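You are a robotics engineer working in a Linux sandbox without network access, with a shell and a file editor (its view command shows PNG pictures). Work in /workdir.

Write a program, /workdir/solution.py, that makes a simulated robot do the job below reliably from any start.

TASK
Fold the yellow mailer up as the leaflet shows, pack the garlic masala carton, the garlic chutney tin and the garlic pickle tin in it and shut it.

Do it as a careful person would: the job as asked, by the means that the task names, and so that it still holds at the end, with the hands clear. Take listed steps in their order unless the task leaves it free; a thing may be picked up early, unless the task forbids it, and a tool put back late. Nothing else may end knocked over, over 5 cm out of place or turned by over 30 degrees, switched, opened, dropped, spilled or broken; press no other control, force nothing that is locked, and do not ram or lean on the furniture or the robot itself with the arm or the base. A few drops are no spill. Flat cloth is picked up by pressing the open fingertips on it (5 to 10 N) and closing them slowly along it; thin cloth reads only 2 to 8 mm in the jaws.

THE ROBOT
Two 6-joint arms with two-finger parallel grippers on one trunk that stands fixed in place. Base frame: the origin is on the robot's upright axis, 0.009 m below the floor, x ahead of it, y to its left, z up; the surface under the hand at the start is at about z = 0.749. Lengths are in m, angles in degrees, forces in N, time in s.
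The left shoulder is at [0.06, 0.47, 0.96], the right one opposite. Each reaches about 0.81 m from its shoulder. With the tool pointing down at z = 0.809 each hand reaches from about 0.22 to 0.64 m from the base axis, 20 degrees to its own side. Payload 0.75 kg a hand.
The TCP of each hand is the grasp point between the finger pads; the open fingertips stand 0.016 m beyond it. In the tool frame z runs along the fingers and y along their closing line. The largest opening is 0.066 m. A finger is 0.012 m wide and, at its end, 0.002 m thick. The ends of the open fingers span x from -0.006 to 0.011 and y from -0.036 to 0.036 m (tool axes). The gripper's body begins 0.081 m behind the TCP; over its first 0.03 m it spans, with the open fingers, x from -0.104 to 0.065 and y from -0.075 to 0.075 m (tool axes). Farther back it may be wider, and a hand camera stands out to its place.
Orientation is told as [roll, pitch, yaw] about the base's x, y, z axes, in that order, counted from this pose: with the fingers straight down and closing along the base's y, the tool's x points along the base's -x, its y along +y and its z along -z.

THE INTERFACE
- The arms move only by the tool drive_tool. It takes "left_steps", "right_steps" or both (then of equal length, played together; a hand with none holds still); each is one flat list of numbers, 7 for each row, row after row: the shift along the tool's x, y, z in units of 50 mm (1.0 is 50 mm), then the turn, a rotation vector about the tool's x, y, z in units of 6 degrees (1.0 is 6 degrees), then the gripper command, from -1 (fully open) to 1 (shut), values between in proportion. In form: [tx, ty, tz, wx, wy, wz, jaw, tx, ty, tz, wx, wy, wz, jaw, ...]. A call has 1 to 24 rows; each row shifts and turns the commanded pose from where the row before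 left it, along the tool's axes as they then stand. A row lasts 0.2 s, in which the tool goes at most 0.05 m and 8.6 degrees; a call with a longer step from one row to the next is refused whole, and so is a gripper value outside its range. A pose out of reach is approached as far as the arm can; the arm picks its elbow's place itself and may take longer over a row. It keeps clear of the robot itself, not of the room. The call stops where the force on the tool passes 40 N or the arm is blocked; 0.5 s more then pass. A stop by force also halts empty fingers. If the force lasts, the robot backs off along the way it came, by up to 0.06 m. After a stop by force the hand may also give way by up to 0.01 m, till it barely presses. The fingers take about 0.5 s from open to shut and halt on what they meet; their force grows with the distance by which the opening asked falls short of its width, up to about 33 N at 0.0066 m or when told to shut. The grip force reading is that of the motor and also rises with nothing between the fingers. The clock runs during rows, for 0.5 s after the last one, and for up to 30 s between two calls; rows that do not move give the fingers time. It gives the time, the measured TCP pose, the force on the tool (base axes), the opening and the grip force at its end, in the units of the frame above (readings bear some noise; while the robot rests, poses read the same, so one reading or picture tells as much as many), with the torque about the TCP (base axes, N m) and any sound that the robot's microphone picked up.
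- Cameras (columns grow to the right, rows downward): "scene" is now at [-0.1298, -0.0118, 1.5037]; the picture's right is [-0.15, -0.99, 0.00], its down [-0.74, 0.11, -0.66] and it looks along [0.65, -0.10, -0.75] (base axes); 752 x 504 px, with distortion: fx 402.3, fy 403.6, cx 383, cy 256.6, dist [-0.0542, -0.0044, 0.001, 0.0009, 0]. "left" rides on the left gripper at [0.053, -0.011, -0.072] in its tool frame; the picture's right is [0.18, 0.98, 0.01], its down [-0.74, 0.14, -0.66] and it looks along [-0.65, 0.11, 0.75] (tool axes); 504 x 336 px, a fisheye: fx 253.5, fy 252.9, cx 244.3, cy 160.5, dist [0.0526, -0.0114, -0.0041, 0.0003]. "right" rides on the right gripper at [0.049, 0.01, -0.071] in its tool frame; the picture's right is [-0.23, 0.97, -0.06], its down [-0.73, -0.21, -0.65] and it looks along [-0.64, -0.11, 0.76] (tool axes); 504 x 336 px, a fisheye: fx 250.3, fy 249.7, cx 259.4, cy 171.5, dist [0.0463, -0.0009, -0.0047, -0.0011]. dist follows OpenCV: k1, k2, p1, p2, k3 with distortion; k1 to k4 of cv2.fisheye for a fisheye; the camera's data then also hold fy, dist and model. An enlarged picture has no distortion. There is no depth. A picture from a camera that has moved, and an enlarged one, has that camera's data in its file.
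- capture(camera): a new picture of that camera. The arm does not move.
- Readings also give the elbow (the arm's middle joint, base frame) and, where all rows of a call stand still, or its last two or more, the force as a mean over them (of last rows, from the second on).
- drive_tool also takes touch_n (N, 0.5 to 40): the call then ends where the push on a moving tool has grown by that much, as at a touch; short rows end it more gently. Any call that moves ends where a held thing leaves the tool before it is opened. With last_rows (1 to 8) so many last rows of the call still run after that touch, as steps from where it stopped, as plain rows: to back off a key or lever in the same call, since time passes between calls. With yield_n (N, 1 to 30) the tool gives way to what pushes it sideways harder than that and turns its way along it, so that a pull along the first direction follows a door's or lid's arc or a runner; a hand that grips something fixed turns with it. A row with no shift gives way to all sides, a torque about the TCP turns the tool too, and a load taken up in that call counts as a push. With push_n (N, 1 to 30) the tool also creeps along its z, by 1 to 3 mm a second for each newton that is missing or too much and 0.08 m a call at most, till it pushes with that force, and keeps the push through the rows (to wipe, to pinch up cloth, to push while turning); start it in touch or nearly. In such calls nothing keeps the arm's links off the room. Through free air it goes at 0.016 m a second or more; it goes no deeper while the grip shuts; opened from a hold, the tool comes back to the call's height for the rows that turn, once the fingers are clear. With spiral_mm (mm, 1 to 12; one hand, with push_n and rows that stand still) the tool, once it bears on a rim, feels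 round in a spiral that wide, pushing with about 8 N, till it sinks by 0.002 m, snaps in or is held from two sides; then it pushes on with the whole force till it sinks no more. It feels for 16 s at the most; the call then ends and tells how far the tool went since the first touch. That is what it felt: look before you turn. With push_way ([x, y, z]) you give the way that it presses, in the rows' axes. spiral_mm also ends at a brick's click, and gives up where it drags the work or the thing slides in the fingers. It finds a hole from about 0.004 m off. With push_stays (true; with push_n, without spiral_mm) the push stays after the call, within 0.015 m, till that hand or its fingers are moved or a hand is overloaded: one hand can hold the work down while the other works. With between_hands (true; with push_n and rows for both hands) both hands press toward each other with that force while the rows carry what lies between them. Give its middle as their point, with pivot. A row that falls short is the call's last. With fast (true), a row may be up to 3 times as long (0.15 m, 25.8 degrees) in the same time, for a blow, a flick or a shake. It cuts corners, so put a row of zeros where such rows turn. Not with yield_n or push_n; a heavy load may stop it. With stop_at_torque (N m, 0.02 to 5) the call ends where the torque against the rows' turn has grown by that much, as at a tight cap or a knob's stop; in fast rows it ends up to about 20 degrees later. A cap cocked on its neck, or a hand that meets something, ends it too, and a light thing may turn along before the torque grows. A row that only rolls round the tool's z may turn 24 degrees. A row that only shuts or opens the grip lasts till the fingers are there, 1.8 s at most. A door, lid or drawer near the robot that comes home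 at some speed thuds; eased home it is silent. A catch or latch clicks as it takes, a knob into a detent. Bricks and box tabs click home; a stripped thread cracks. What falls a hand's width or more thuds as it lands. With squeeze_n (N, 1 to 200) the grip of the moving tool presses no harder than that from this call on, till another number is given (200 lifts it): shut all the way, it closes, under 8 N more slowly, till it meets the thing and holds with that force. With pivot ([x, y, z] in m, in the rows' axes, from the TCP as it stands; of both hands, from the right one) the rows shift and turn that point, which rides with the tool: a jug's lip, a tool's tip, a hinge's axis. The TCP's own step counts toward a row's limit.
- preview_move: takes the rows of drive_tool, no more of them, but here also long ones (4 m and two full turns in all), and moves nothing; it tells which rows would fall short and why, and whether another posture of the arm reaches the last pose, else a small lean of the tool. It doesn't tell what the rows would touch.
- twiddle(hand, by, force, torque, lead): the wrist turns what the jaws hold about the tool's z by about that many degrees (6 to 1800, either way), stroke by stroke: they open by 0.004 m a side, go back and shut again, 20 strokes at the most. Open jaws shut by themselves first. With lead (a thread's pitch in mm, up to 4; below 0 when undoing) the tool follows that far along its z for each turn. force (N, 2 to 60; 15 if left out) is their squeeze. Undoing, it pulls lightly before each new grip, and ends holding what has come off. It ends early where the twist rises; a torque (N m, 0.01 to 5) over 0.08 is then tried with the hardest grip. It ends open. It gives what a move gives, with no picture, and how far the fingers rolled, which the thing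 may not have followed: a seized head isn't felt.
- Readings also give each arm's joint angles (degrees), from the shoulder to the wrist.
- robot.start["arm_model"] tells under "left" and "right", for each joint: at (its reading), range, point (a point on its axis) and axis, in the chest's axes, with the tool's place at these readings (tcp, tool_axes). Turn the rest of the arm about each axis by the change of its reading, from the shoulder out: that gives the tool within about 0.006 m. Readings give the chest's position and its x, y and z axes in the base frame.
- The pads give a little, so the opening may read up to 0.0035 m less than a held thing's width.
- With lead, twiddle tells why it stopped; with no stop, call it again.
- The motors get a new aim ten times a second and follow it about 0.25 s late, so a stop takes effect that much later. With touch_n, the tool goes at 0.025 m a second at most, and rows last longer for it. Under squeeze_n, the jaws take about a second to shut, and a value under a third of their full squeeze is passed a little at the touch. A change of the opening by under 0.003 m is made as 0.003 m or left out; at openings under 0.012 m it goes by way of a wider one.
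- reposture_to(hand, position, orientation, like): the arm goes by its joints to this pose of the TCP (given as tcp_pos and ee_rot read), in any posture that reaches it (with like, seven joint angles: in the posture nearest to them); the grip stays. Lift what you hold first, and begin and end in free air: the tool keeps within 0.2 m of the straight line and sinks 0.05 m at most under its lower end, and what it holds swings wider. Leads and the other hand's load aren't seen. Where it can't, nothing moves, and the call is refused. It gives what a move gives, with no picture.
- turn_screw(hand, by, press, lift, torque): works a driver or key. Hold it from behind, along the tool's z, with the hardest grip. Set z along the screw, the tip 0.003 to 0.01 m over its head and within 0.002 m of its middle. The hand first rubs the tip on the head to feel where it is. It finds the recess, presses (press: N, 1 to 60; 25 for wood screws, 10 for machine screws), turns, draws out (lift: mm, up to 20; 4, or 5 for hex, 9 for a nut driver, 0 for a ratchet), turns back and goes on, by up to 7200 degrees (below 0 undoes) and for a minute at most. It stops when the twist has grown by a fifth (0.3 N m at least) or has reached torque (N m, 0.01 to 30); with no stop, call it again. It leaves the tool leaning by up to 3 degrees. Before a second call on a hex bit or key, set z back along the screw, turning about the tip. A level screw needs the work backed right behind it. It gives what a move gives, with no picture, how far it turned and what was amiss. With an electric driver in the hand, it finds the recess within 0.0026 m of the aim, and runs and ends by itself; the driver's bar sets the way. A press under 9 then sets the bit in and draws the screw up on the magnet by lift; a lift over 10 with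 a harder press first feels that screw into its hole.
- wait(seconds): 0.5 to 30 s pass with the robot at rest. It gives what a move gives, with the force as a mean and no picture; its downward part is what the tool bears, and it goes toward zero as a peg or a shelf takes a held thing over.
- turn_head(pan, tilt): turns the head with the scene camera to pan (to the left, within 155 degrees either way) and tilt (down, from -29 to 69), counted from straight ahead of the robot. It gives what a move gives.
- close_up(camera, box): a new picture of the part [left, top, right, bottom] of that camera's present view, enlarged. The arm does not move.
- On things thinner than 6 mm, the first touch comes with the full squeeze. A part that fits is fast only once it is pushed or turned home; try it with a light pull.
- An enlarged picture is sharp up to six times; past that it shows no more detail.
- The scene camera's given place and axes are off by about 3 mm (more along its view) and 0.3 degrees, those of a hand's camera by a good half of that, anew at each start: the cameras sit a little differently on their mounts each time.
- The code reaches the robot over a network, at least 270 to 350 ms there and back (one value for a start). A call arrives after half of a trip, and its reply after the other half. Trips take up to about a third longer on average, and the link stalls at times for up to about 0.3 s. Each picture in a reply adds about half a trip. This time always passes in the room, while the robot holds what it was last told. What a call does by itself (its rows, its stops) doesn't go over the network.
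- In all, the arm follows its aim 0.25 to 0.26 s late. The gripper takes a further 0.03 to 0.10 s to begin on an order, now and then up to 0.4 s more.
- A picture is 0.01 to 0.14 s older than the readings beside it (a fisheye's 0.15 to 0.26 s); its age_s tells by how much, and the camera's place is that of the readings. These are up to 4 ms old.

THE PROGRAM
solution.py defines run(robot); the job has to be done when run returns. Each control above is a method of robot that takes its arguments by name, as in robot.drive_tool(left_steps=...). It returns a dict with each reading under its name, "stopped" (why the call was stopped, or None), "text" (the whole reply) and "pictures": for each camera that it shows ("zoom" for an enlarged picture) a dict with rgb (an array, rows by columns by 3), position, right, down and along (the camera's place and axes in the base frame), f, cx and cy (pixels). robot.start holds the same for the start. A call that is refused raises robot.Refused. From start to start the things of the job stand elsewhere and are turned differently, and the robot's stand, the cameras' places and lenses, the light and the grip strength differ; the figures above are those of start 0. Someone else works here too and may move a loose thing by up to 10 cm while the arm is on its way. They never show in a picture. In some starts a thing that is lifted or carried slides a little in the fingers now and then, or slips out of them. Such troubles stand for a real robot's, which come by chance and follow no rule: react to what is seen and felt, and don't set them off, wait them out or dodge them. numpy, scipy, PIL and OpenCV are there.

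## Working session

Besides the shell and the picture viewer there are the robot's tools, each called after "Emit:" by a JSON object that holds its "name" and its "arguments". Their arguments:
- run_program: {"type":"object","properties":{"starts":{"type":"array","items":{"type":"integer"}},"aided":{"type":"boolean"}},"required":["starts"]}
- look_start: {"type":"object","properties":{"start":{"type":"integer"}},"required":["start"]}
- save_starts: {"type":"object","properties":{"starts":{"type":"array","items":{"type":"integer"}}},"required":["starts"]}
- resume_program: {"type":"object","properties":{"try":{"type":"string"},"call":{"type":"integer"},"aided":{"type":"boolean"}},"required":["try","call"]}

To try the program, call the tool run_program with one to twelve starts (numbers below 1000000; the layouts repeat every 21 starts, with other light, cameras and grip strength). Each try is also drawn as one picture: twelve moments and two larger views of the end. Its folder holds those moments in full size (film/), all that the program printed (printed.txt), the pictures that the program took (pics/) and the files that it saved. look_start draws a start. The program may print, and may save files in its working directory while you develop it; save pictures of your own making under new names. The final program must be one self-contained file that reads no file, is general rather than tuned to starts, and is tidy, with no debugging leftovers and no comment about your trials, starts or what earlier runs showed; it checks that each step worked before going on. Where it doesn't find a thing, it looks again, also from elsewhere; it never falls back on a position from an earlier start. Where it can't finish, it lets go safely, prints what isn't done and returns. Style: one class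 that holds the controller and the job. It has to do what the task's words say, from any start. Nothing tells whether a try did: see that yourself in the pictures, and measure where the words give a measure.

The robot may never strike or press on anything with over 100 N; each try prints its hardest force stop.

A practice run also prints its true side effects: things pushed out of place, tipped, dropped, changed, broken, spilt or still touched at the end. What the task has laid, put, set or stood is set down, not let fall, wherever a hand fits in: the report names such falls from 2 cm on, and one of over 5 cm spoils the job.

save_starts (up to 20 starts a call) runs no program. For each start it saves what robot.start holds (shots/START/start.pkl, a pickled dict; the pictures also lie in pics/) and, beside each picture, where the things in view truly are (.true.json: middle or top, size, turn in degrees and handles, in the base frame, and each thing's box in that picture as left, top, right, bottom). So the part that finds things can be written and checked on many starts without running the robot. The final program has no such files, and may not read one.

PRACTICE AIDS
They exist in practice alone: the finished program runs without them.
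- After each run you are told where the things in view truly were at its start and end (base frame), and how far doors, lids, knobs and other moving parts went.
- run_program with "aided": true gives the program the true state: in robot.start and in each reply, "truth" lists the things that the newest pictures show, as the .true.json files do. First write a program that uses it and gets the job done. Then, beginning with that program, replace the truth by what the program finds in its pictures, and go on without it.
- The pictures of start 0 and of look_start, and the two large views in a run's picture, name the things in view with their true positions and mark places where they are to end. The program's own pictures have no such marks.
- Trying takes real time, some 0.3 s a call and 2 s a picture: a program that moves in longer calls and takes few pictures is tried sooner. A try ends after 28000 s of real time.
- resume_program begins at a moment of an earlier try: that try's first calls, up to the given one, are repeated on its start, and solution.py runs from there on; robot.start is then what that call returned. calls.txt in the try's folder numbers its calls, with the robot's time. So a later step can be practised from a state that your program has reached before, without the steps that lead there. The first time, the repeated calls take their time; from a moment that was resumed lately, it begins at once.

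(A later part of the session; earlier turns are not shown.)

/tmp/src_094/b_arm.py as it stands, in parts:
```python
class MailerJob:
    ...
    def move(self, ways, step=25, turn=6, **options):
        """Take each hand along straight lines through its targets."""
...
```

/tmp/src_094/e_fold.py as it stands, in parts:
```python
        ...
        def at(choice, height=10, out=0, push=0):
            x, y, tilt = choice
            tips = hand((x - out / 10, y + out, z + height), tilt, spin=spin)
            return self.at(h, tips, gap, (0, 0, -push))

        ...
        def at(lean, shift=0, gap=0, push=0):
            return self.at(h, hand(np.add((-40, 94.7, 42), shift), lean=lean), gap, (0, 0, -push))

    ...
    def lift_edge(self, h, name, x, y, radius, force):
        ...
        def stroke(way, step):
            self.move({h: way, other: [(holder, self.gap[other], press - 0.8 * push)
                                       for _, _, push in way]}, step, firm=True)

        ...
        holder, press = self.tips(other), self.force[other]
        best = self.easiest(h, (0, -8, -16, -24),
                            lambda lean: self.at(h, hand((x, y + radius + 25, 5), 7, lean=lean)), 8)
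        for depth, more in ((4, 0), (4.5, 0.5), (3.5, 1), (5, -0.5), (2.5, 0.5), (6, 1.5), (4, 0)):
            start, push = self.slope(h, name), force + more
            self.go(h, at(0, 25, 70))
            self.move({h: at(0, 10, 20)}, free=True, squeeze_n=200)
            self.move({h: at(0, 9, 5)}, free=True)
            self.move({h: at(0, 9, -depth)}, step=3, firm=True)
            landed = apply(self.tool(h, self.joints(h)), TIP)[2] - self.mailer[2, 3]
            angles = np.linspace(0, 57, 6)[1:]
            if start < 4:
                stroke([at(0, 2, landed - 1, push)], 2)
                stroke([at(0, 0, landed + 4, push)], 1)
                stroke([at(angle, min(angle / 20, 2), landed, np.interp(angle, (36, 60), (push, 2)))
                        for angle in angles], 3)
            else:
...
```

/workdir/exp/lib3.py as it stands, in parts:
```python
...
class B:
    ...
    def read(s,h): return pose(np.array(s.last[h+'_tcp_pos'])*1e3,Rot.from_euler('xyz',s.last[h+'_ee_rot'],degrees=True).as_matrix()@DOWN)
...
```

```bash
cd /workdir && cat src/b_arm.py
```

```text
class MailerJob:
    """The arms' controller, the perception and the steps of the job."""

    def __init__(self, robot):
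        self.robot = robot
        self.reply = robot.start
        self.clicks = 0
        self.aim, self.want, self.force, self.sliding, self.adrift = {}, {}, {}, {}, set()
        self.gap = {h: OPEN for h in SIDE}
        self.droop = {h: np.zeros(6) for h in SIDE}
        for h in SIDE:
            self.restart(h)
        self.errors = {h: np.zeros((3, 6)) for h in SIDE}  # of the joints, the stand, the camera
        self.pinched, self.on_wall, self.busy = {}, None, LEFT
        self.mailer = pose((330, 0, 745))
        self.folds, self.seen_folds = np.zeros((2, len(PARTS)))
        self.goods, self.filled = {}, 0
        self.scene = self.table = self.leaflet = None
        self.build_blank()

    # ------------------------------------------------------------------ the arms

    def reading(self, h):
        axes = Rotation.from_euler("xyz", self.reply[h + "_ee_rot"], degrees=True).as_matrix()
        return pose(np.array(self.reply[h + "_tcp_pos"]) * 1e3, axes @ DOWN)

    def joints(self, h):
        return inverse(h, self.reading(h), 1 if self.reply[h + "_joint angles"][-2] > 0 else -1)

    def width(self, h):
        return self.reply[h + "_gripper_width"] * 1e3

    def bend(self, h):
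        return 1 if self.want[h][4] > 0 else -1

    def tool(self, h, q):
        """Where the tool truly is when the joints read q."""
        joints, stand, _ = self.errors[h]
        return nudge(stand, SHOULDER[h]) @ forward(h, q + joints)[0]

    def solve(self, h, tips, bend=None):
        """The joint readings that truly bring the fingertips to a pose."""
        joints, stand, _ = self.errors[h]
        tool = inv(nudge(stand, SHOULDER[h])) @ tips @ pose(-TIP)
        return inverse(h, tool, bend or self.bend(h)) - joints

    def tips(self, h):
        return self.tool(h, self.want[h]) @ pose(TIP)

    def at(self, h, tips, gap=0, force=(0, 0, 0), mailer=None):
        """A target (pose, opening, force) from one in the mailer's frame."""
        mirror = np.diag([1, SIDE[h], 1, 1])
        place = (self.mailer if mailer is None else mailer) @ mirror
        return place @ tips @ mirror, gap, place[:3, :3] @ force

    def by(self, h, shift=(0, 0, 0), back=0, gap=None):
        """The present target, shifted in the mailer's axes and drawn back along the fingers."""
        shift = self.mailer[:3, :3] @ (np.array(shift) * [1, SIDE[h], 1])
        tips = pose(shift) @ self.tips(h) @ pose((0, 0, -back))
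        return tips, self.gap[h] if gap is None else gap, np.zeros(3)

    def balls(self, h, q, gap):
        """Centres and radii of balls that cover the fingers, the hand and the forearm."""
        fingers = [(FINGER_BALLS + [0, gap / 2, 0, 0]) * [1, side, 1, 1] for side in (1, -1)]
        balls, tool = np.vstack([*fingers, HAND_BALLS]), self.tool(h, q)
        forearm = np.linspace(apply(tool, (0, 0, -WRIST)), forward(h, q)[1], 9)
        return np.vstack([apply(tool, balls[:, :3]), forearm]), np.r_[balls[:, 3], [36] * 9]

    def margin(self, h, tips, gap=OPEN, bend=1):
        """How far a pose keeps from the joints' ends, the deck, the table and the leaflet."""
        q = self.solve(h, tips, bend)
        centres, radii = self.balls(h, q, gap)
        rooms = [(centres[:, ::2] - DECK).max(1), centres[:, 2] - self.mailer[2, 3] + 10]
        if self.leaflet is not None:
            x, y, z = apply(inv(self.leaflet), centres).T
            rooms.append(np.maximum(0.25 * z - x, abs(y) - 230))
        return min((q - JOINT_RANGE[0]).min(), (JOINT_RANGE[1] - q).min(), abs(q[4]) - 12,
                   (np.array(rooms) - radii).min())

    def easiest(self, h, options, target, enough=4):
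        """The first option whose target keeps enough margin, or else the one that keeps most."""
        return max(options, key=lambda option: min(self.margin(h, *target(option)[:2]), enough))

    def move(self, ways, step=25, turn=6, **options):
        """Take each hand along straight lines through its targets."""
        ways = {h: way if isinstance(way, list) else [way] for h, way in ways.items()}
        now, plan = {h: (self.tips(h), self.gap[h], self.force[h]) for h in ways}, []
        for k in range(max(map(len, ways.values()))):
            goal = {h: way[min(k, len(way) - 1)] for h, way in ways.items()}
            count = np.ceil(max(max(steps_between(now[h][0], goal[h][0], step, turn),
                                    norm(goal[h][2] - now[h][2]) / 2) for h in ways))
            for share in np.arange(1, count + 1) / count:
                plan.append({h: (self.solve(h, blend(now[h][0], goal[h][0], share)),
                                 *(a + (b - a) * share for a, b in zip(now[h][1:], goal[h][1:])))
                             for h in ways})
            now = goal
        self.play(plan, **options)

    def swing(self, ways, gap=None):
        """Take each arm through its postures, along straight lines of the joint angles."""
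        paths = {h: [self.want[h]] for h in ways}
        for h, path in paths.items():
            if h in self.adrift:
                self.droop[h] = np.zeros(6)
                self.restart(h)
                with suppress(self.robot.Refused):
                    self.anchor(h)
            for q in ways[h]:
                tools = [forward(h, p)[0] for p in np.linspace(path[-1], q, 9)]
                count = max(8 * max(steps_between(a, b, 42, 7.8) for a, b in zip(tools, tools[1:])),
                            abs(q - path[-1]).max() / 14)
                path += list(np.linspace(path[-1], q, int(count) + 2)[1:])
        self.play([{h: (path[min(k, len(path) - 1)], self.gap[h] if gap is None else gap,
                        np.zeros(3)) for h, path in paths.items()}
                   for k in range(1, max(map(len, paths.values())))])

    def command(self, h, q, force):
        """The pose to ask of the soft joints so that they reach q and push with the force."""
        self.sliding[h] = np.clip(self.sliding[h] + (q - self.want[h]) / 0.08, -1, 1)
        load = 0.2 + 0.5 * sin(q[1] + 11) + 0.25 * sin(q[1] + q[2])
        friction = np.array([0.15, load, 0.37, 0.22, 0.2, 0.18]) * self.sliding[h]
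        sag = np.array([0, load + 0.17, 0.25, 0, 0.15, 0]) + self.droop[h]
        push = np.zeros(6)
        if force.any():
            ends = np.array([apply(forward(h, q + d)[0], TIP) for d in np.eye(7, 6) * 0.01])
            torque = (ends[:6] - ends[6]) / np.radians(0.01) @ force / 1e3
            push = np.degrees(torque / JOINT_STIFFNESS)
        return forward(h, q + friction - sag + push)[0]

    def play(self, plan, still=0, free=False, firm=False, **options):
        """Drive through a plan of (joints, opening, force).

        With free, the plan ends in free air, and the joints' droop is learnt from it. With firm,
        a stop by force is no mishap. A call that ends early resets the aim of both arms.
        """
        hands = list(plan[0])
        self.busy = hands[0]
        for _ in range(4):
            if self.send(self.rows(plan), still, options):
                break
            holders = {h: (self.want[h], self.gap[h], self.force[h])
                       for h in SIDE if self.force[h].any()}
            for h in SIDE:
                self.restart(h)
            if self.reply["stopped"] and "held thing" not in self.reply["text"]:
                if firm:
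                    return
                raise RuntimeError(f"the {hands[0]} hand has met something")
            off = [sum(norm(row[h][0] - self.want[h]) for h in hands) for row in plan]
            plan = [{**holders, **row} for row in plan[np.argmin(off) + 1:] or plan[-1:]]
        for h in hands:
            lag = self.joints(h) - self.want[h]
            if abs(lag).max() > 25:
                raise RuntimeError(f"the {h} arm does not follow")
            if free and self.want[h][2] > 25:
                lag[3::2] *= sin(self.want[h][4]) ** 2
                self.droop[h] = np.clip(self.droop[h] + 0.7 * np.clip(lag, -1, 1), -1.5, 1.5)
                if abs(lag[:3]).max() > 1.2:
                    self.adrift.add(h)

    def restart(self, h):
        """Go on from where an arm has come to rest; its aim is then only known roughly."""
        self.want[h], self.force[h], self.sliding[h] = self.joints(h), np.zeros(3), np.zeros(6)
        self.aim[h] = self.command(h, self.want[h], self.force[h])
        self.adrift.add(h)

    def anchor(self, h):
        """Tell an arm its aim outright, whereas rows only add to the last aim."""
        turn = Rotation.from_matrix(self.aim[h][:3, :3] @ DOWN).as_euler("xyz", degrees=True)
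        self.reply = self.robot.reposture_to(
            hand=h, position=(self.aim[h][:3, 3] / 1e3).tolist(), orientation=turn.tolist(),
            like=np.insert(self.want[h], 2, 0).tolist())
        self.adrift.discard(h)

    def rows(self, plan):
        rows = {h: [] for h in plan[0]}
        for entry in plan:
            goals, count = {}, 0
            for h, (q, gap, force) in entry.items():
                goals[h] = self.command(h, q, force)
                count = max(count, steps_between(self.aim[h], goals[h], 48, 8.4),
                            abs(q - self.want[h]).max() / 14)
                self.want[h], self.gap[h], self.force[h] = q, gap, force
            for h, goal in goals.items():
                for left in np.arange(np.ceil(count), 0, -1):
                    aim = blend(self.aim[h], goal, 1 / left)
                    change, self.aim[h] = inv(self.aim[h]) @ aim, aim
                    rows[h].append([*change[:3, 3] / 50, *to_turn(change[:3, :3]) / 6,
                                    np.clip(1 - 2 * self.gap[h] / OPEN, -1, 1)])
        return rows

    def send(self, rows, still, options):
        """Play rows in as many calls as they take; false if one of them ended early."""
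        rows = {h: np.array(some + [[0] * 6 + some[-1][6:]] * still) for h, some in rows.items()}
        for k in range(0, max(map(len, rows.values())), 24):
            steps = {h + "_steps": some[k:k + 24].ravel().tolist() for h, some in rows.items()}
            self.reply = self.robot.drive_tool(**steps, **options)
            self.clicks += str(self.reply.get("heard")).count("click")
            if self.reply["stopped"] or any(words in self.reply["text"]
                                            for words in ("out of reach", "held thing")):
                return False
        return True

    def wait(self, seconds):
        self.reply = self.robot.wait(seconds=seconds)

    def home(self, *hands):
        away = [h for h in hands if norm(self.want[h][:3] - HOME) > 1]
        if away:
            self.swing({h: [np.r_[HOME, self.want[h][3:]]] for h in away})

    def go(self, h, target, bend=1):
        """Travel to a target in free air; the wrist makes its large turns at home."""
        q, gap = self.solve(h, target[0], bend), target[1]
        way = [np.r_[HOME, self.want[h][3:]], np.r_[HOME, q[3:]], q]
        if bend != self.bend(h):
            across = np.r_[HOME, 0, 25 * bend, (q[5] + self.want[h][5]) / 2]
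            self.swing({h: [way.pop(0), across * [1, 1, 1, 1, -1, 1]]}, gap)
            self.want[h], self.aim[h] = across, forward(h, across)[0]
            self.anchor(h)
        elif abs(q - self.want[h])[3:].max() < 50:
            way = [q]
        self.swing({h: way}, gap)
```

```bash
cd /workdir && sed -n 420,600p src/e_fold.py
```

```text
            self.release(RIGHT, gap=24, away=(0, 50, 50))
            self.look(flap=(-20, 80))

    def cupping(self, lid, flap, radius, up=0):
        """The target at which one fingertip lies on the tuck flap and the other on the lid."""
        angles = {"back": 90, "lid": lid, "flap": flap}
        point = apply(frame("flap", angles), (244.8 + radius, 30, -1.5))
        lean = np.interp(lid, (30, 67), (np.interp(flap, (75, 115), (0, 4)), 37))
        slack = 22 if up else np.interp(flap, (50, 95, 115), (16, 8, 2))
        gap = min(OPEN, (radius * sin(flap) + slack) / cos(lid - lean))
        tips = hand((gap / 2, 0, up), np.interp(lid, (0, 30), (27, 10)), spin=-90)
        return self.at(RIGHT, pose(point, rot("y", -lean)) @ tips, gap, (0, 0, 0 if up else -3))

    def pressing(self, lid, lean=0, gap=60, push=3):
        """The target at which the fingertips lie on the lid near its front edge."""
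        point = apply(frame("lid", {"back": 90, "lid": lid}), (210, 30, -1.5))
        tips = pose(point, rot("y", -lean)) @ hand((-gap / 2, 0, 0), 12, spin=-90)
        return self.at(RIGHT, tips, gap, (0, 0, -push))

    def tuck_flap(self):
        """Cup the flap toward the lid and lower both, till the flap is behind the front wall.

        The flap is bent no farther than need be, for its spring is what keeps the lid shut.
        With the lid already half down, cupping would push the box off, so the left hand backs it.
        """
        def cup(*stages):
            self.move({RIGHT: [self.cupping(*stage) for a, b in zip(stages, stages[1:])
                               for stage in np.linspace(a, b, 6)]}, step=4, turn=4)

        def behind(*point):
            return self.at(LEFT, hand(point, 30, lean=-18))

        lid, flap = min(self.angles(RIGHT)["lid"], 55), min(self.angles(RIGHT)["flap"], 90)
        backed, bent = lid > 30, 128 if lid > 30 else 118
        if backed:
            self.go(LEFT, behind(60, 200, 150))
            self.move({LEFT: [behind(90, 0, 110), behind(80, -20, 45)]}, free=True)
            self.move({LEFT: behind(66, -20, 45)}, step=3)
        self.go(RIGHT, self.at(RIGHT, hand((0, 200, 250), 21, spin=-90), 60))
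        for up in (25, 8):
            self.move({RIGHT: self.cupping(lid, flap, 46, up)}, free=True)
        cup((lid, flap, 46), (lid, 100, 44), (lid, bent, 42))
        if self.on_wall:
            self.free_wall()
        cup((lid, bent, 42), (max(lid, 30), bent + 4, 42), (56, bent + 12, 42), (72, 132, 41))
        if self.width(RIGHT) > self.gap[RIGHT] + 9:
            raise RuntimeError("the tuck flap is wedged between the jaws")
        cup((72, 132, 41), (75, 104, 28))
        self.move({RIGHT: [self.pressing(76, 20, 48), self.pressing(78)]}, step=4, turn=4)
        if backed:
            self.move({LEFT: behind(85, 0, 60)})
            self.leave(LEFT)

    def lid_is_shut(self):
        """Measure the lid and the flap from the side, since from above a gap hardly shows."""
        self.look(RIGHT, LID_SHAPES)
        self.go(RIGHT, self.at(RIGHT, hand((-10, 230, 70), 45, spin=-90), OPEN))
        view = self.picture(RIGHT)
        self.leave(RIGHT)
        self.scan(view, RIGHT, LID_SHAPES)
        spread = np.r_[8, 8, 8, 1, 1, 1, [5 * (name in LID_SHAPES[0]) for name, _ in PARTS]]
        _, self.folds, met, _ = self.align(view, self.mailer, self.folds, self.mailer[:3, 3],
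                                           spread)
        return met > 0.5 and self.angles(RIGHT)["lid"] > 88

    def shut_lid(self):
        """Tuck the flap in and press the lid home, for so long that its crease sets."""
        if not self.on_wall and self.lid_is_shut():
            return
        x, _, z = apply(frame("flap", self.angles(RIGHT)), (300, 0, 0))
        if x < -64 or z > 58:
            self.tuck_flap()
        else:
            self.go(RIGHT, self.pressing(40, push=0))
        self.move({RIGHT: [self.pressing(84, push=4), self.pressing(90, push=6),
                           self.pressing(91, push=12)]}, step=3, firm=True)
        self.expect(RIGHT, **LID_SHAPES[0])
        self.wait(30)
        self.leave(RIGHT)
        self.wait(15)
        if not self.lid_is_shut():
            raise RuntimeError("the lid does not stay shut")

    def steps(self):
        second, first = sorted(SIDE, key=self.ear_reach)
        return [("setting the goods aside", self.make_room),
                ("raising the back wall", self.raise_wall, first, "back"),
                ("raising the front wall", self.raise_wall, second, "front"),
                *((f"folding the {h} ears in", self.fold_ears, h) for h in (second, first)),
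                *(step for h in (first, second)
                  for step in ((f"raising the {h} outer wall", self.crease_side, h),
                               (f"rolling the {h} inner wall in", self.roll_side, h))),
                *((f"packing the {name}", self.pack, name) for name in GOODS),
                *((f"folding the {h} wing", self.fold_wing, h) for h in SIDE),
                ("folding the tuck flap", self.fold_flap),
                ("shutting the lid", self.shut_lid)]

    def let_go(self):
        """Set down what is carried, open the hands and take them clear, the busy one first."""
        self.on_wall = None
        for h in (self.busy, OTHER[self.busy]):
            if norm(self.joints(h)[:3] - HOME) > 5:
                if abs(self.joints(h) - self.want[h]).max() > 10:
                    self.restart(h)
                if self.gap[h] == 0 and self.width(h) > 35:
                    drop = (self.mailer - self.tips(h))[2, 3] + 9
                    self.move({h: self.by(h, (0, 0, drop))}, step=5, firm=True, touch_n=18)
                self.move({h: self.by(h, gap=min(OPEN, self.width(h) + 16))}, still=3, firm=True)
                self.move({h: self.by(h, (0, 0, 10), 45)}, step=8, firm=True)
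                self.leave(h)
                self.home(h)

    def take_stock(self):
        """Measure the folds anew that have been bent since the last look."""
        ranges = np.sort([self.folds, self.seen_folds], 0).T.clip(0, 92).astype(int) + [-4, 8]
        bent = {h: {name: ranges[part(name, side)] for name in PANELS
                    if np.ptp(ranges[part(name, side)]) > 16} for h, side in SIDE.items()}
        h = max(SIDE, key=lambda h: len(bent[h]))
        others = {name: span for name, span in bent[h].items() if name not in SIDE_SHAPES[0]}
        self.look(h, *[SIDE_SHAPES] * (len(others) < len(bent[h])), **others)

    def run(self):
        """Do the steps in their order; one that fails is begun anew with the hands clear."""
        todo, troubles = [("the whole job", self.survey)], 0
        while todo and troubles < 5:
            name, step, *arguments = todo[0]
            try:
                step(*arguments)
                todo = self.steps() if step == self.survey else todo[1:]
            except (RuntimeError, self.robot.Refused) as trouble:
                print(f"Trouble with {name}: {trouble}.")
                troubles += 1
                with suppress(RuntimeError, self.robot.Refused):
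                    self.let_go()
                    self.take_stock()
        if todo:
            print(f"Not done: {', '.join(step[0] for step in todo)}.")
        try:
            self.let_go()
        except (RuntimeError, self.robot.Refused) as trouble:
            print(f"The hands are not clear: {trouble}.")


def run(robot):
    MailerJob(robot).run()
```

```bash
cd /workdir && python - <<'E'
import re
p='src/e_fold.py'
s=open(p).read()
a="""                                       for _, _, push in way]}, step, firm=True)"""
assert s.count(a)==1
s=s.replace(a,"""                                       for _, _, push in way]}, step)""")
a="self.move({h: at(0, 9, -depth)}, step=3, firm=True)"
assert s.count(a)==1
s=s.replace(a,"self.move({h: at(0, 9, -depth)}, step=3)")
open(p,'w').write(s)
E
python tools/build.py trace=lift_edge,let_go until=3
```

```text
(no output)
```

Emit:
{"name": "run_program", "arguments": {"starts": [97,1022], "aided": true}}

```text
start 97: the program ran to its end; ended at 422 s after 204 calls; force stops 0; side effects: none; picture: runs/096_start97/film.png
truly, at the start (base frame, m): yellow mailer middle [0.239, 0.029, 0.738], turned -68.0 degrees; garlic masala carton middle [0.43, 0.324, 0.746], turned 62.0 degrees; yellow mailer inside top [0.243, 0.031, 0.739], turned -68.0 degrees; garlic chutney tin middle [0.678, -0.166, 0.747], turned 42.0 degrees; garlic pickle tin middle [0.586, -0.187, 0.748], turned 95.0 degrees; yellow mailer right inner wall middle [0.315, -0.155, 0.738], turned to 0.0 degrees (shut 90.0, open 0.0); yellow mailer left lid wing middle [0.369, 0.202, 0.738], turned to 0.0 degrees (shut 90.0, open 0.0); yellow mailer right wall top middle [0.302, -0.123, 0.738], turned to 0.0 degrees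 (shut 90.0, open 0.0); yellow mailer right back ear middle [0.371, -0.049, 0.738], turned to 0.0 degrees (shut 90.0, open 0.0); yellow mailer right outer wall middle [0.289, -0.091, 0.738], turned to 0.0 degrees (shut 90.0, open 0.0); yellow mailer left back ear middle [0.277, 0.178, 0.738], turned to 0.0 degrees (shut 90.0, open 0.0); yellow mailer lid middle [0.41, 0.1, 0.738], turned to -0.0 degrees (shut 90.0, open 0.0); yellow mailer tuck flap middle [0.491, 0.133, 0.738], turned to -0.0 degrees (shut 90.0, open 0.0); yellow mailer right lid wing middle [0.453, -0.002, 0.738], turned to 0.0 degrees (shut 90.0, open 0.0); yellow mailer back wall middle [0.325, 0.065, 0.738], turned to -0.0 degrees (shut 90.0, open 0.0); yellow mailer right front ear middle [0.201, -0.119, 0.738], turned to -0.0 degrees (shut 90.0, open 0.0)
truly, at the end (base frame, m): yellow mailer middle [0.331, 0.011, 0.738], turned -87.0 degrees; garlic masala carton middle [0.445, 0.362, 0.746], turned 62.0 degrees; yellow mailer inside top [0.335, 0.011, 0.739], turned -87.0 degrees; garlic chutney tin middle [0.669, -0.346, 0.747], turned 7.0 degrees; garlic pickle tin middle [0.607, -0.271, 0.748], turned 117.0 degrees; yellow mailer right lid wing middle [0.417, -0.095, 0.861], turned to 0.4 degrees (shut 90.0, open 0.0); yellow mailer right inner wall middle [0.342, -0.188, 0.739], turned to -0.0 degrees (shut 90.0, open 0.0); yellow mailer left lid wing middle [0.405, 0.125, 0.861], turned to 0.1 degrees (shut 90.0, open 0.0); yellow mailer tuck flap middle [0.424, 0.016, 0.946], turned to -0.0 degrees (shut 90.0, open 0.0); yellow mailer right front ear middle [0.275, -0.115, 0.768], turned to 2.4 degrees (shut 90.0, open 0.0); yellow mailer right wall top middle [0.34, -0.154, 0.738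], turned to 0.5 degrees (shut 90.0, open 0.0); yellow mailer right back ear middle [0.407, -0.108, 0.767], turned to -7.7 degrees (shut 90.0, open 0.0); yellow mailer right outer wall middle [0.338, -0.119, 0.738], turned to 0.3 degrees (shut 90.0, open 0.0); yellow mailer left inner wall middle [0.321, 0.21, 0.738], turned to -0.1 degrees (shut 90.0, open 0.0); leaflet middle [0.685, 0.269, 0.869], turned -74.0 degrees; yellow mailer lid middle [0.411, 0.015, 0.86], turned to 0.1 degrees (shut 90.0, open 0.0)
truly, parts that move: yellow mailer right inner wall turns from 90 (shut) to 0 (open) degrees: 0 at the start, 0 to 0 on the way, -0 at the end; yellow mailer left lid wing turns from 90 (shut) to 0 (open) degrees: 0 at the start, 0 to 0.1 on the way, 0.1 at the end; yellow mailer right wall top turns from 90 (shut) to 0 (open) degrees: 0 at the start, 0 to 0.5 on the way, 0.5 at the end; yellow mailer right back ear turns from 90 (shut) to 0 (open) degrees: 0 at the start, -7.7 to 0.4 on the way, -7.7 at the end; yellow mailer right outer wall turns from 90 (shut) to 0 (open) degrees: 0 at the start, 0 to 2.4 on the way, 0.3 at the end; yellow mailer left back ear turns from 90 (shut) to 0 (open) degrees: 0 at the start, -22 to 67.3 on the way, 2.7 at the end; yellow mailer lid turns from 90 (shut) to 0 (open) degrees: -0 at the start, -0 to 0.1 on the way, 0.1 at the end; yellow mailer tuck flap turns from 90 (shut) to 0 (open) degrees: -0 at the start, -0 to -0 on the way, -0 at the end

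start 1022: the program ran to its end; ended at 477 s after 236 calls; force stops 2, the hardest at 40 N; side effects: none; picture: runs/096_start1022/film.png
truly, at the start (base frame, m): yellow mailer middle [0.278, 0.023, 0.732], turned -59.0 degrees; garlic masala carton middle [0.43, 0.392, 0.741], turned 89.0 degrees; yellow mailer inside top [0.281, 0.025, 0.733], turned -59.0 degrees; garlic chutney tin middle [0.212, -0.271, 0.74], turned 117.0 degrees; garlic pickle tin middle [0.38, -0.308, 0.743], turned -135.0 degrees; yellow mailer right inner wall middle [0.379, -0.148, 0.732], turned to 0.0 degrees (shut 90.0, open 0.0); yellow mailer right wall top middle [0.361, -0.119, 0.732], turned to 0.0 degrees (shut 90.0, open 0.0); yellow mailer right outer wall middle [0.344, -0.089, 0.732], turned to 0.0 degrees (shut 90.0, open 0.0); yellow mailer right front ear middle [0.261, -0.129, 0.732], turned to -0.0 degrees (shut 90.0, open 0.0); yellow mailer left outer wall middle [0.211, 0.135, 0.732], turned to 0.0 degrees (shut 90.0, open 0.0); yellow mailer back wall middle [0.358, 0.071, 0.732], turned to -0.0 degrees (shut 90.0, open 0.0); yellow mailer left back ear middle [0.294, 0.175, 0.732], turned to 0.0 degrees (shut 90.0, open 0.0); yellow mailer left wall top middle [0.194, 0.165, 0.732], turned to 0.0 degrees (shut 90.0, open 0.0); yellow mailer front wall middle [0.198, -0.024, 0.732], turned to 0.0 degrees (shut 90.0, open 0.0); yellow mailer left front ear middle [0.136, 0.082, 0.732], turned to -0.0 degrees (shut 90.0, open 0.0); yellow mailer right back ear middle [0.419, -0.036, 0.732], turned to 0.0 degrees (shut 90.0, open 0.0)
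truly, at the end (base frame, m): yellow mailer middle [0.344, 0.008, 0.732], turned -89.0 degrees; garlic masala carton middle [0.43, 0.392, 0.741], turned 89.0 degrees; yellow mailer inside top [0.348, 0.008, 0.734], turned -89.0 degrees; garlic chutney tin middle [0.303, -0.482, 0.74], turned 82.0 degrees; garlic pickle tin middle [0.434, -0.421, 0.743], turned -135.0 degrees; yellow mailer right lid wing middle [0.425, -0.102, 0.855], turned to 0.1 degrees (shut 90.0, open 0.0); yellow mailer right inner wall middle [0.346, -0.191, 0.733], turned to -0.0 degrees (shut 90.0, open 0.0); yellow mailer tuck flap middle [0.436, 0.009, 0.941], turned to 0.0 degrees (shut 90.0, open 0.0); yellow mailer right front ear middle [0.283, -0.115, 0.762], turned to 3.7 degrees (shut 90.0, open 0.0); yellow mailer left lid wing middle [0.423, 0.119, 0.855], turned to 0.1 degrees (shut 90.0, open 0.0); yellow mailer right wall top middle [0.346, -0.157, 0.732], turned to 0.1 degrees (shut 90.0, open 0.0); yellow mailer right back ear middle [0.415, -0.113, 0.761], turned to -7.7 degrees (shut 90.0, open 0.0); yellow mailer left inner wall middle [0.342, 0.207, 0.732], turned to -0.1 degrees (shut 90.0, open 0.0); yellow mailer right outer wall middle [0.346, -0.122, 0.732], turned to 0.3 degrees (shut 90.0, open 0.0); yellow mailer lid middle [0.424, 0.009, 0.854], turned to 0.1 degrees (shut 90.0, open 0.0); yellow mailer left wall top middle [0.343, 0.173, 0.732], turned to 0.3 degrees (shut 90.0, open 0.0)
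truly, parts that move: yellow mailer right inner wall turns from 90 (shut) to 0 (open) degrees: 0 at the start, 0 to 0 on the way, -0 at the end; yellow mailer right wall top turns from 90 (shut) to 0 (open) degrees: 0 at the start, 0 to 0.1 on the way, 0.1 at the end; yellow mailer right outer wall turns from 90 (shut) to 0 (open) degrees: 0 at the start, 0 to 2.3 on the way, 0.3 at the end; yellow mailer right front ear turns from 90 (shut) to 0 (open) degrees: -0 at the start, -22.6 to 61.1 on the way, 3.7 at the end; yellow mailer left outer wall turns from 90 (shut) to 0 (open) degrees: 0 at the start, 0 to 1.9 on the way, -0 at the end; yellow mailer back wall turns from 90 (shut) to 0 (open) degrees: -0 at the start, -0.1 to 144.2 on the way, 81.7 at the end; yellow mailer left back ear turns from 90 (shut) to 0 (open) degrees: 0 at the start, -23.4 to 63.4 on the way, 3.8 at the end; yellow mailer left wall top turns from 90 (shut) to 0 (open) degrees: 0 at the start, 0 to 0.4 on the way, 0.3 at the end
Trouble with 2: the left hand has met something.
Trouble with 2: the left hand has met something.
```

```bash
cd /workdir && grep -E "lift_edge|let_go|Trouble" runs/096_start1022/log.txt | grep -vE "lift_edge:(20|21|22)" | cut -c1-150 | head -70; grep -E "lift_edge" runs/096_start97/log.txt | grep -vE "lift_edge:(20|21|22)" | cut -c1-150 | head -40
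```

```text
107 186s    > raise_wall:12.lift_edge:23 l w0.0 off[ 1.  -0.7  3.2] F29 
108   !! raise_wall:12.lift_edge:27.stroke:1 stopped in row 4 (left hand): the force on the tool passed its limit at 40 N (the readings are from after
109 190s    > let_go:10 l w16.0 off[0.3 1.7 0.2] F3 
110 192s    > let_go:11 l w16.0 off[-1.7  5.8 -4.2] F8 
111 194s    > let_go:12.leave:4 l w16.0 off[-0.5  5.2 -2.9] F9 
112 196s    > let_go:12.leave:5 l w16.0 off[ 0.1  2.4 -2.4] F10 
113 196s ANCHOR let_go:13.home:3 left [-0.  0. -0.  0.  0. -0.] [-0.4  0.4 -0.   0.1  0.1  0.1]
114 199s    > let_go:13.home:3 l w16.0 off[-0.4  0.8 -2.6] F5 
115 201s    > let_go:10 r w65.9 off[ 1.2 -1.6  1. ] F3 
116 203s    > let_go:11 r w65.9 off[-0.1 -2.3 -5. ] F21 
117 204s    > let_go:12.leave:4 r w65.9 off[-0.4 -3.5 -6.1] F7 
118 206s    > let_go:12.leave:5 r w65.9 off[ 0.8 -3.6 -3.8] F19 
119 207s ANCHOR let_go:13.home:3 right [ 0. -0.  0.  0. -0. -0.] [ 0.4 -0.1 -1.   0.1 -0.2 -0.1]
120 210s    > let_go:13.home:3 r w65.9 off[-0.1 -1.9 -0.4] F9 
131 227s    > raise_wall:12.lift_edge:23 l w0.0 off[-0.5 -1.1  2.5] F20 
132 229s    > raise_wall:12.lift_edge:27.stroke:1 l w0.0 off[-0.4  5.7  1. ] F36 r w56.1 off[-1.6  2.6 -1.8] F17 
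133 231s    > raise_wall:12.lift_edge:28.stroke:1 l w0.0 off[ 0.5  1.2 -1.5] F12 r w56.1 off[-1.6  2.7 -1.6] F18 
134 236s    > raise_wall:12.lift_edge:29.stroke:1 l w0.0 off[-0.3 -4.2  0.8] F7 r w55.9 off[-1.8  2.8 -1.6] F16 
135 239s    > raise_wall:12.lift_edge:34.stroke:1 l w0.0 off[-0.1  0.9 -1.2] F11 r w56.1 off[-1.6  2.9 -1.6] F18 
136 239s look raise_wall:12.lift_edge:35 True met1.00 M[273.1  22.1 732.5  26.7] err[-2.9 -2.9  0.5 -0.3] 
140 244s    > raise_wall:12.lift_edge:23 l w0.0 off[-0.7 -0.5  3. ] F19 
141   !! raise_wall:12.lift_edge:27.stroke:1 stopped in row 4 (left hand): the force on the tool passed its limit at 40 N (the readings are from after
142 249s    > let_go:10 l w15.5 off[-0.1 -2.7  1.3] F2 
143 251s    > let_go:11 l w16.0 off[ 0.5  2.1 -2.4] F9 
144 252s    > let_go:12.leave:4 l w16.0 off[ 0.9  1.1 -2.3] F8 
145 254s    > let_go:12.leave:5 l w16.0 off[-0.6  0.6 -1.5] F8 
146 255s ANCHOR let_go:13.home:3 left [-0.  0.  0. -0. -0. -0.] [-0.2  0.3 -0.1  0.1  0.   0.1]
147 257s    > let_go:13.home:3 l w16.0 off[-1.8  1.3 -3.1] F5 
148 260s    > let_go:10 r w65.9 off[ 0.9 -2.3  0.5] F2 
149 262s    > let_go:11 r w65.9 off[-0.9 -3.  -5.3] F16 
150 263s    > let_go:12.leave:4 r w65.9 off[ 0.4 -2.8 -2.3] F17 
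151 266s    > let_go:12.leave:5 r w65.9 off[ 0.4 -2.  -2.9] F18 
152 267s ANCHOR let_go:13.home:3 right [ 0.  0. -0.  0. -0. -0.] [ 0.3  0.1 -0.8  0.1 -0.2 -0.1]
153 269s    > let_go:13.home:3 r w65.9 off[ 0.7  1.3 -0.6] F9 
164 286s    > raise_wall:12.lift_edge:23 l w0.0 off[ 0.1 -1.5  2.7] F15 
165 288s    > raise_wall:12.lift_edge:27.stroke:1 l w0.0 off[0.2 5.3 0.9] F31 r w55.9 off[ 0.8  2.  -1.7] F13 
166 290s    > raise_wall:12.lift_edge:28.stroke:1 l w0.0 off[ 0.9  3.5 -3.7] F14 r w56.1 off[ 0.6  2.3 -1.6] F16 
167 295s    > raise_wall:12.lift_edge:29.stroke:1 l w0.0 off[ 1.6 -4.   4.7] F8 r w55.9 off[ 0.5  2.2 -1.6] F15 
168 298s    > raise_wall:12.lift_edge:34.stroke:1 l w0.0 off[ 0.1  1.5 -2.8] F11 r w56.1 off[ 0.7  2.1 -1.5] F19 
169 298s look raise_wall:12.lift_edge:35 True met1.00 M[273.2  19.  732.5  26. ] err[-2.8 -3.   0.5 -0. ] Lbe29
203 389s    > raise_wall:12.lift_edge:23 r w0.0 off[1.3 0.9 3.4] F20 
204 391s    > raise_wall:12.lift_edge:27.stroke:1 r w0.0 off[0.8 0.4 1.5] F11 l w55.6 off[ 0.2 -1.1 -1.2] F16 
205 393s    > raise_wall:12.lift_edge:28.stroke:1 r w0.0 off[ 1.2 -1.3 -2.5] F13 l w55.6 off[ 0.2 -1.1 -1.2] F18 
206 398s    > raise_wall:12.lift_edge:29.stroke:1 r w0.0 off[2.  3.6 1.9] F7 l w55.6 off[ 0.2 -1.1 -1.2] F15 
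207 401s    > raise_wall:12.lift_edge:34.stroke:1 r w0.0 off[-0.5 -0.8 -2.7] F10 l w55.6 off[ 0.2 -1.  -1.3] F14 
208 401s look raise_wall:12.lift_edge:35 True met0.96 M[388.3 -67.7 732.5  20.7] err[-3.7 -1.7  0.5 -0.3] b84 Lbe4 Rbe-7 Rfe26(29)
231 469s    > let_go:10 r w45.8 off[-3.5 -2.6 -4.1] F2 
232 471s    > let_go:11 r w45.8 off[-3.4 -1.5 -4. ] F8 
233 473s    > let_go:12.leave:4 r w45.8 off[-3.2 -2.  -4.8] F9 
234 474s    > let_go:12.leave:5 r w45.8 off[-3.4 -0.3 -5.4] F7 
235 475s ANCHOR let_go:13.home:3 right [ 0.  0.  0. -0. -0.  0.] [-0.2 -0.4  0.1 -0.2 -0.2  0.1]
236 477s    > let_go:13.home:3 r w45.8 off[-2.4 -0.5 -2.7] F9 
127 217s    > raise_wall:12.lift_edge:23 l w0.0 off[-0.7 -2.4  3.8] F18 
128 219s    > raise_wall:12.lift_edge:27.stroke:1 l w0.0 off[ 0.  -0.9  1. ] F16 r w56.0 off[-0.3  0.  -1.1] F16 
129 221s    > raise_wall:12.lift_edge:28.stroke:1 l w0.0 off[-0.2  0.7 -0.9] F13 r w55.9 off[-0.3  0.2 -1.2] F17 
130 226s    > raise_wall:12.lift_edge:29.stroke:1 l w0.0 off[ 1.1 -4.3  2.5] F8 r w55.7 off[-0.2  0.3 -1.2] F23 
131 229s    > raise_wall:12.lift_edge:34.stroke:1 l w0.0 off[1.2 0.1 1.2] F10 r w55.9 off[-0.4 -0.3 -1.5] F19 
132 229s look raise_wall:12.lift_edge:35 True met1.00 M[240.   29.7 741.3  23.1] err[1.  0.7 3.3 0.1] Lbe10
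136 235s    > raise_wall:12.lift_edge:23 l w0.0 off[ 0.2 -0.7  4. ] F29 
137 238s    > raise_wall:12.lift_edge:32.stroke:1 l w0.0 off[ 1.6 10.9 -3.7] F21 r w55.9 off[-0.2 -0.9 -1.6] F19 
138 243s    > raise_wall:12.lift_edge:33.stroke:1 l w0.0 off[ 2.7  1.7 -1.8] F7 r w55.9 off[-0.1 -0.8 -1.4] F19 
139 246s    > raise_wall:12.lift_edge:34.stroke:1 l w0.0 off[ 1.5 -1.3 -2. ] F11 r w55.9 off[-0.1 -0.8 -1.4] F19 
140 246s look raise_wall:12.lift_edge:35 True met1.00 M[240.6  29.  741.3  23.1] err[0.6 1.  3.3 0.1] Lbe32
174 340s    > raise_wall:12.lift_edge:23 r w0.0 off[1.1 0.5 2.6] F15 
175 341s    > raise_wall:12.lift_edge:27.stroke:1 r w0.0 off[2.4 0.8 1.5] F11 l w55.9 off[-0.5 -1.2 -1.2] F17 
176 343s    > raise_wall:12.lift_edge:28.stroke:1 r w0.0 off[ 2.3 -1.1 -1.7] F10 l w55.9 off[-0.5 -1.2 -1.2] F18 
177 348s    > raise_wall:12.lift_edge:29.stroke:1 r w0.0 off[3.2 2.  2.6] F7 l w55.9 off[-0.6 -1.3 -1.3] F18 
178 351s    > raise_wall:12.lift_edge:34.stroke:1 r w0.0 off[ 0.9 -0.7 -1.9] F8 l w55.9 off[-0.6 -1.2 -1.3] F15 
179 351s look raise_wall:12.lift_edge:35 True met0.96 M[409.1 -66.1 741.3  27. ] err[ 1.1  0.9  3.3 -0. ] b85 Lbe3 Rbe-8 Rfe25(27)
```

```bash
cd /workdir && sed -n 1,140p src/a_head.py
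```

```text
"""Fold a roll-end mailer from its flat blank, pack three goods in it and shut it.

Lengths are in mm, angles in degrees and forces in N. The mailer's frame has its origin in the
middle of the base panel, x toward the lid and z up. Moves on the mailer are written for the left
hand and mirrored for the right one. Card springs back, so each crease is folded far beyond its
right angle, held there and eased back.
"""
from contextlib import suppress

import cv2
import numpy as np
from numpy.linalg import inv, norm
from scipy.ndimage import map_coordinates
from scipy.optimize import least_squares
from scipy.spatial.transform import Rotation

LEFT, RIGHT = "left", "right"
SIDE = {LEFT: 1, RIGHT: -1}
OTHER = {LEFT: RIGHT, RIGHT: LEFT}

# The robot. Its deck reaches out to DECK[0] and up to DECK[1].
DOWN = np.diag([-1.0, 1.0, -1.0])
SHOULDER = {h: np.array([60.0, 470.0 * side, 960.0]) for h, side in SIDE.items()}
UPPER_ARM, FOREARM, WRIST = np.array([59.55, 0.0, 300.0]), 300.0, 199.7
TIP = np.array([2.5, 0.0, 16.0])
DECK = (178, 833)
OPEN = 66
HOME = (5, -20, 125)
JOINT_RANGE = np.array([[-175, -104, 12, -175, -105, -175], [175, 70, 165, 175, 126, 175]])
JOINT_STIFFNESS = np.array([43, 265, 227, 10, 37, 10.4])
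FINGER_EDGES = np.array([[(-8.9, 35.0, -3.45), (-2.5, 33.25, 14.55)],
                         [(-1.0, 33.05, 16.45), (6.7, 33.05, 16.45)],
                         [(8.4, 36.0, 14.55), (12.1, 43.5, -3.45)]])
FINGER_BALLS = np.array([(2, 2, 10, 7), (1, 7, -6, 13), (-1, 13, -28, 21), (-2, 14, -56, 30)])
HAND_BALLS = np.array([(0, -55, -90, 24), (0, 55, -90, 24), (0, -22, -90, 30), (0, 22, -90, 30),
                       (51, 0, -72, 20), (-45, 0, -100, 22), (-85, 0, -110, 33),
                       (0, 0, -130, 40), (0, 0, -165, 40)])

# The goods in the order of packing: colour channel, rough size, corner of the tray, hand's lean.
CARTON = "masala carton"
GOODS = {"pickle tin": (2, (48, 48, 24), (1, -1), 25),
         "chutney tin": (1, (52, 52, 21), (-1, -1), 8),
         CARTON: (0, (48, 75, 20), (0, 1), 10)}

# For each colour channel: those that it has to outshine on a good, and the least log ratio.
TINTS = (([1], 0.18), ([0, 2], 0.22), ([0, 1], 0.16))

# The blank's panels: parent, distance and direction of the crease, outline on the left half.
EAR = [(121.5, 95), (119, 127), (106, 151), (69.5, 151), (65.8, 147.5), (65.8, 95)]
SLOT = [(19.5, 88.8), (19.5, 93.8), (45, 93.8), (45, 88.8)]
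PANELS = {
    "base": (None, 0, 0, [(61.5, 98.1), (-61.5, 98.1)]),
    "back": ("base", 61.5, 0, [(124.8, 95), (61.5, 95)]),
    "front": ("base", 61.5, 180, [(-61.5, 95), (-124, 95), (-124, 11), (-116, 8), (-113, 1)]),
    "lid": ("back", 124.8, 0, [(244.8, 87), (124.8, 87)]),
    "flap": ("lid", 244.8, 0, [(300.3, 62), (298.8, 69.7), (294.4, 76.1), (288, 80.5),
                               (280, 82), (244.8, 82)]),
    "wing": ("lid", 87, 90, [(237.5, 87), (217, 140), (176.5, 140), (150, 122), (139, 112),
                             (131, 100), (127, 87)]),
    "back_ear": ("back", 95, 90, EAR),
    "front_ear": ("front", 95, 90, [(-x, y) for x, y in EAR[::-1]]),
    "outer": ("base", 98.1, 90, [(61.5, 98.1), (61.5, 161.3), (-61.5, 161.3), (-61.5, 98.1)]),
    "top": ("outer", 161.3, 90, [(58.5, 161.3), (58.5, 168.1), (-58.5, 168.1), (-58.5, 161.3)]),
    "inner": ("top", 168.1, 90, [(58.5, 168.1), (55.5, 228), (-55.5, 228), (-58.5, 168.1)]),
}
PARTS = [(name, side) for name, panel in PANELS.items() for side in (1, -1)
         if side == 1 or panel[2] == 90]

# A side wall is either rolled in or has sprung back some way.
SIDE_SHAPES = [dict(outer=90, top=90, inner=90)] + [
    dict(outer=outer, top=curl / 2, inner=curl / 2)
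    for outer in range(0, 66, 5) for curl in range(0, 125, 8)]

# The lid is shut, or ajar with the flap behind the front wall, or open with the flap free.
LID_SHAPES = [dict(lid=lid, flap=min(104, 171 - 0.9 * lid)) for lid in range(91, 62, -4)] + [
    dict(lid=lid, flap=flap) for lid in range(0, 85, 6) for flap in range(40, 101, 10)
    if lid + flap < 160]


def cos(angle):
    return np.cos(np.radians(angle))


def sin(angle):
    return np.sin(np.radians(angle))


def bearing(x, y):
    return np.degrees(np.arctan2(y, x))


def unit(vectors):
    return vectors / (norm(vectors, axis=-1, keepdims=True) + 1e-9)


def rot(axis, angle):
    c, s = cos(angle), sin(angle)
    return np.array({"x": [[1, 0, 0], [0, c, -s], [0, s, c]],
                     "y": [[c, 0, s], [0, 1, 0], [-s, 0, c]],
                     "z": [[c, -s, 0], [s, c, 0], [0, 0, 1]]}[axis])


def to_turn(matrix):
    return Rotation.from_matrix(matrix).as_rotvec(degrees=True)


def from_turn(vector):
    return Rotation.from_rotvec(vector, degrees=True).as_matrix()


def pose(position=(0, 0, 0), axes=np.eye(3)):
    matrix = np.eye(4)
    matrix[:3, :3], matrix[:3, 3] = axes, position
    return matrix


def apply(matrix, points):
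    return np.asarray(points) @ matrix[:3, :3].T + matrix[:3, 3]


def heading(matrix):
    return bearing(*matrix[:2, 0])


def nudge(change, pivot=np.zeros(3)):
    """The rigid motion that turns by change[3:6] about the pivot and shifts by change[:3]."""
    axes = from_turn(change[3:6])
    return pose(pivot - axes @ pivot + change[:3], axes)


def difference(a, b):
    """Shift and turn from pose a to pose b."""
    return np.r_[b[:3, 3] - a[:3, 3], to_turn(b[:3, :3] @ a[:3, :3].T)]


def blend(a, b, share):
    return nudge(difference(a, b) * share, a[:3, 3]) @ a


def steps_between(a, b, step, turn):
```

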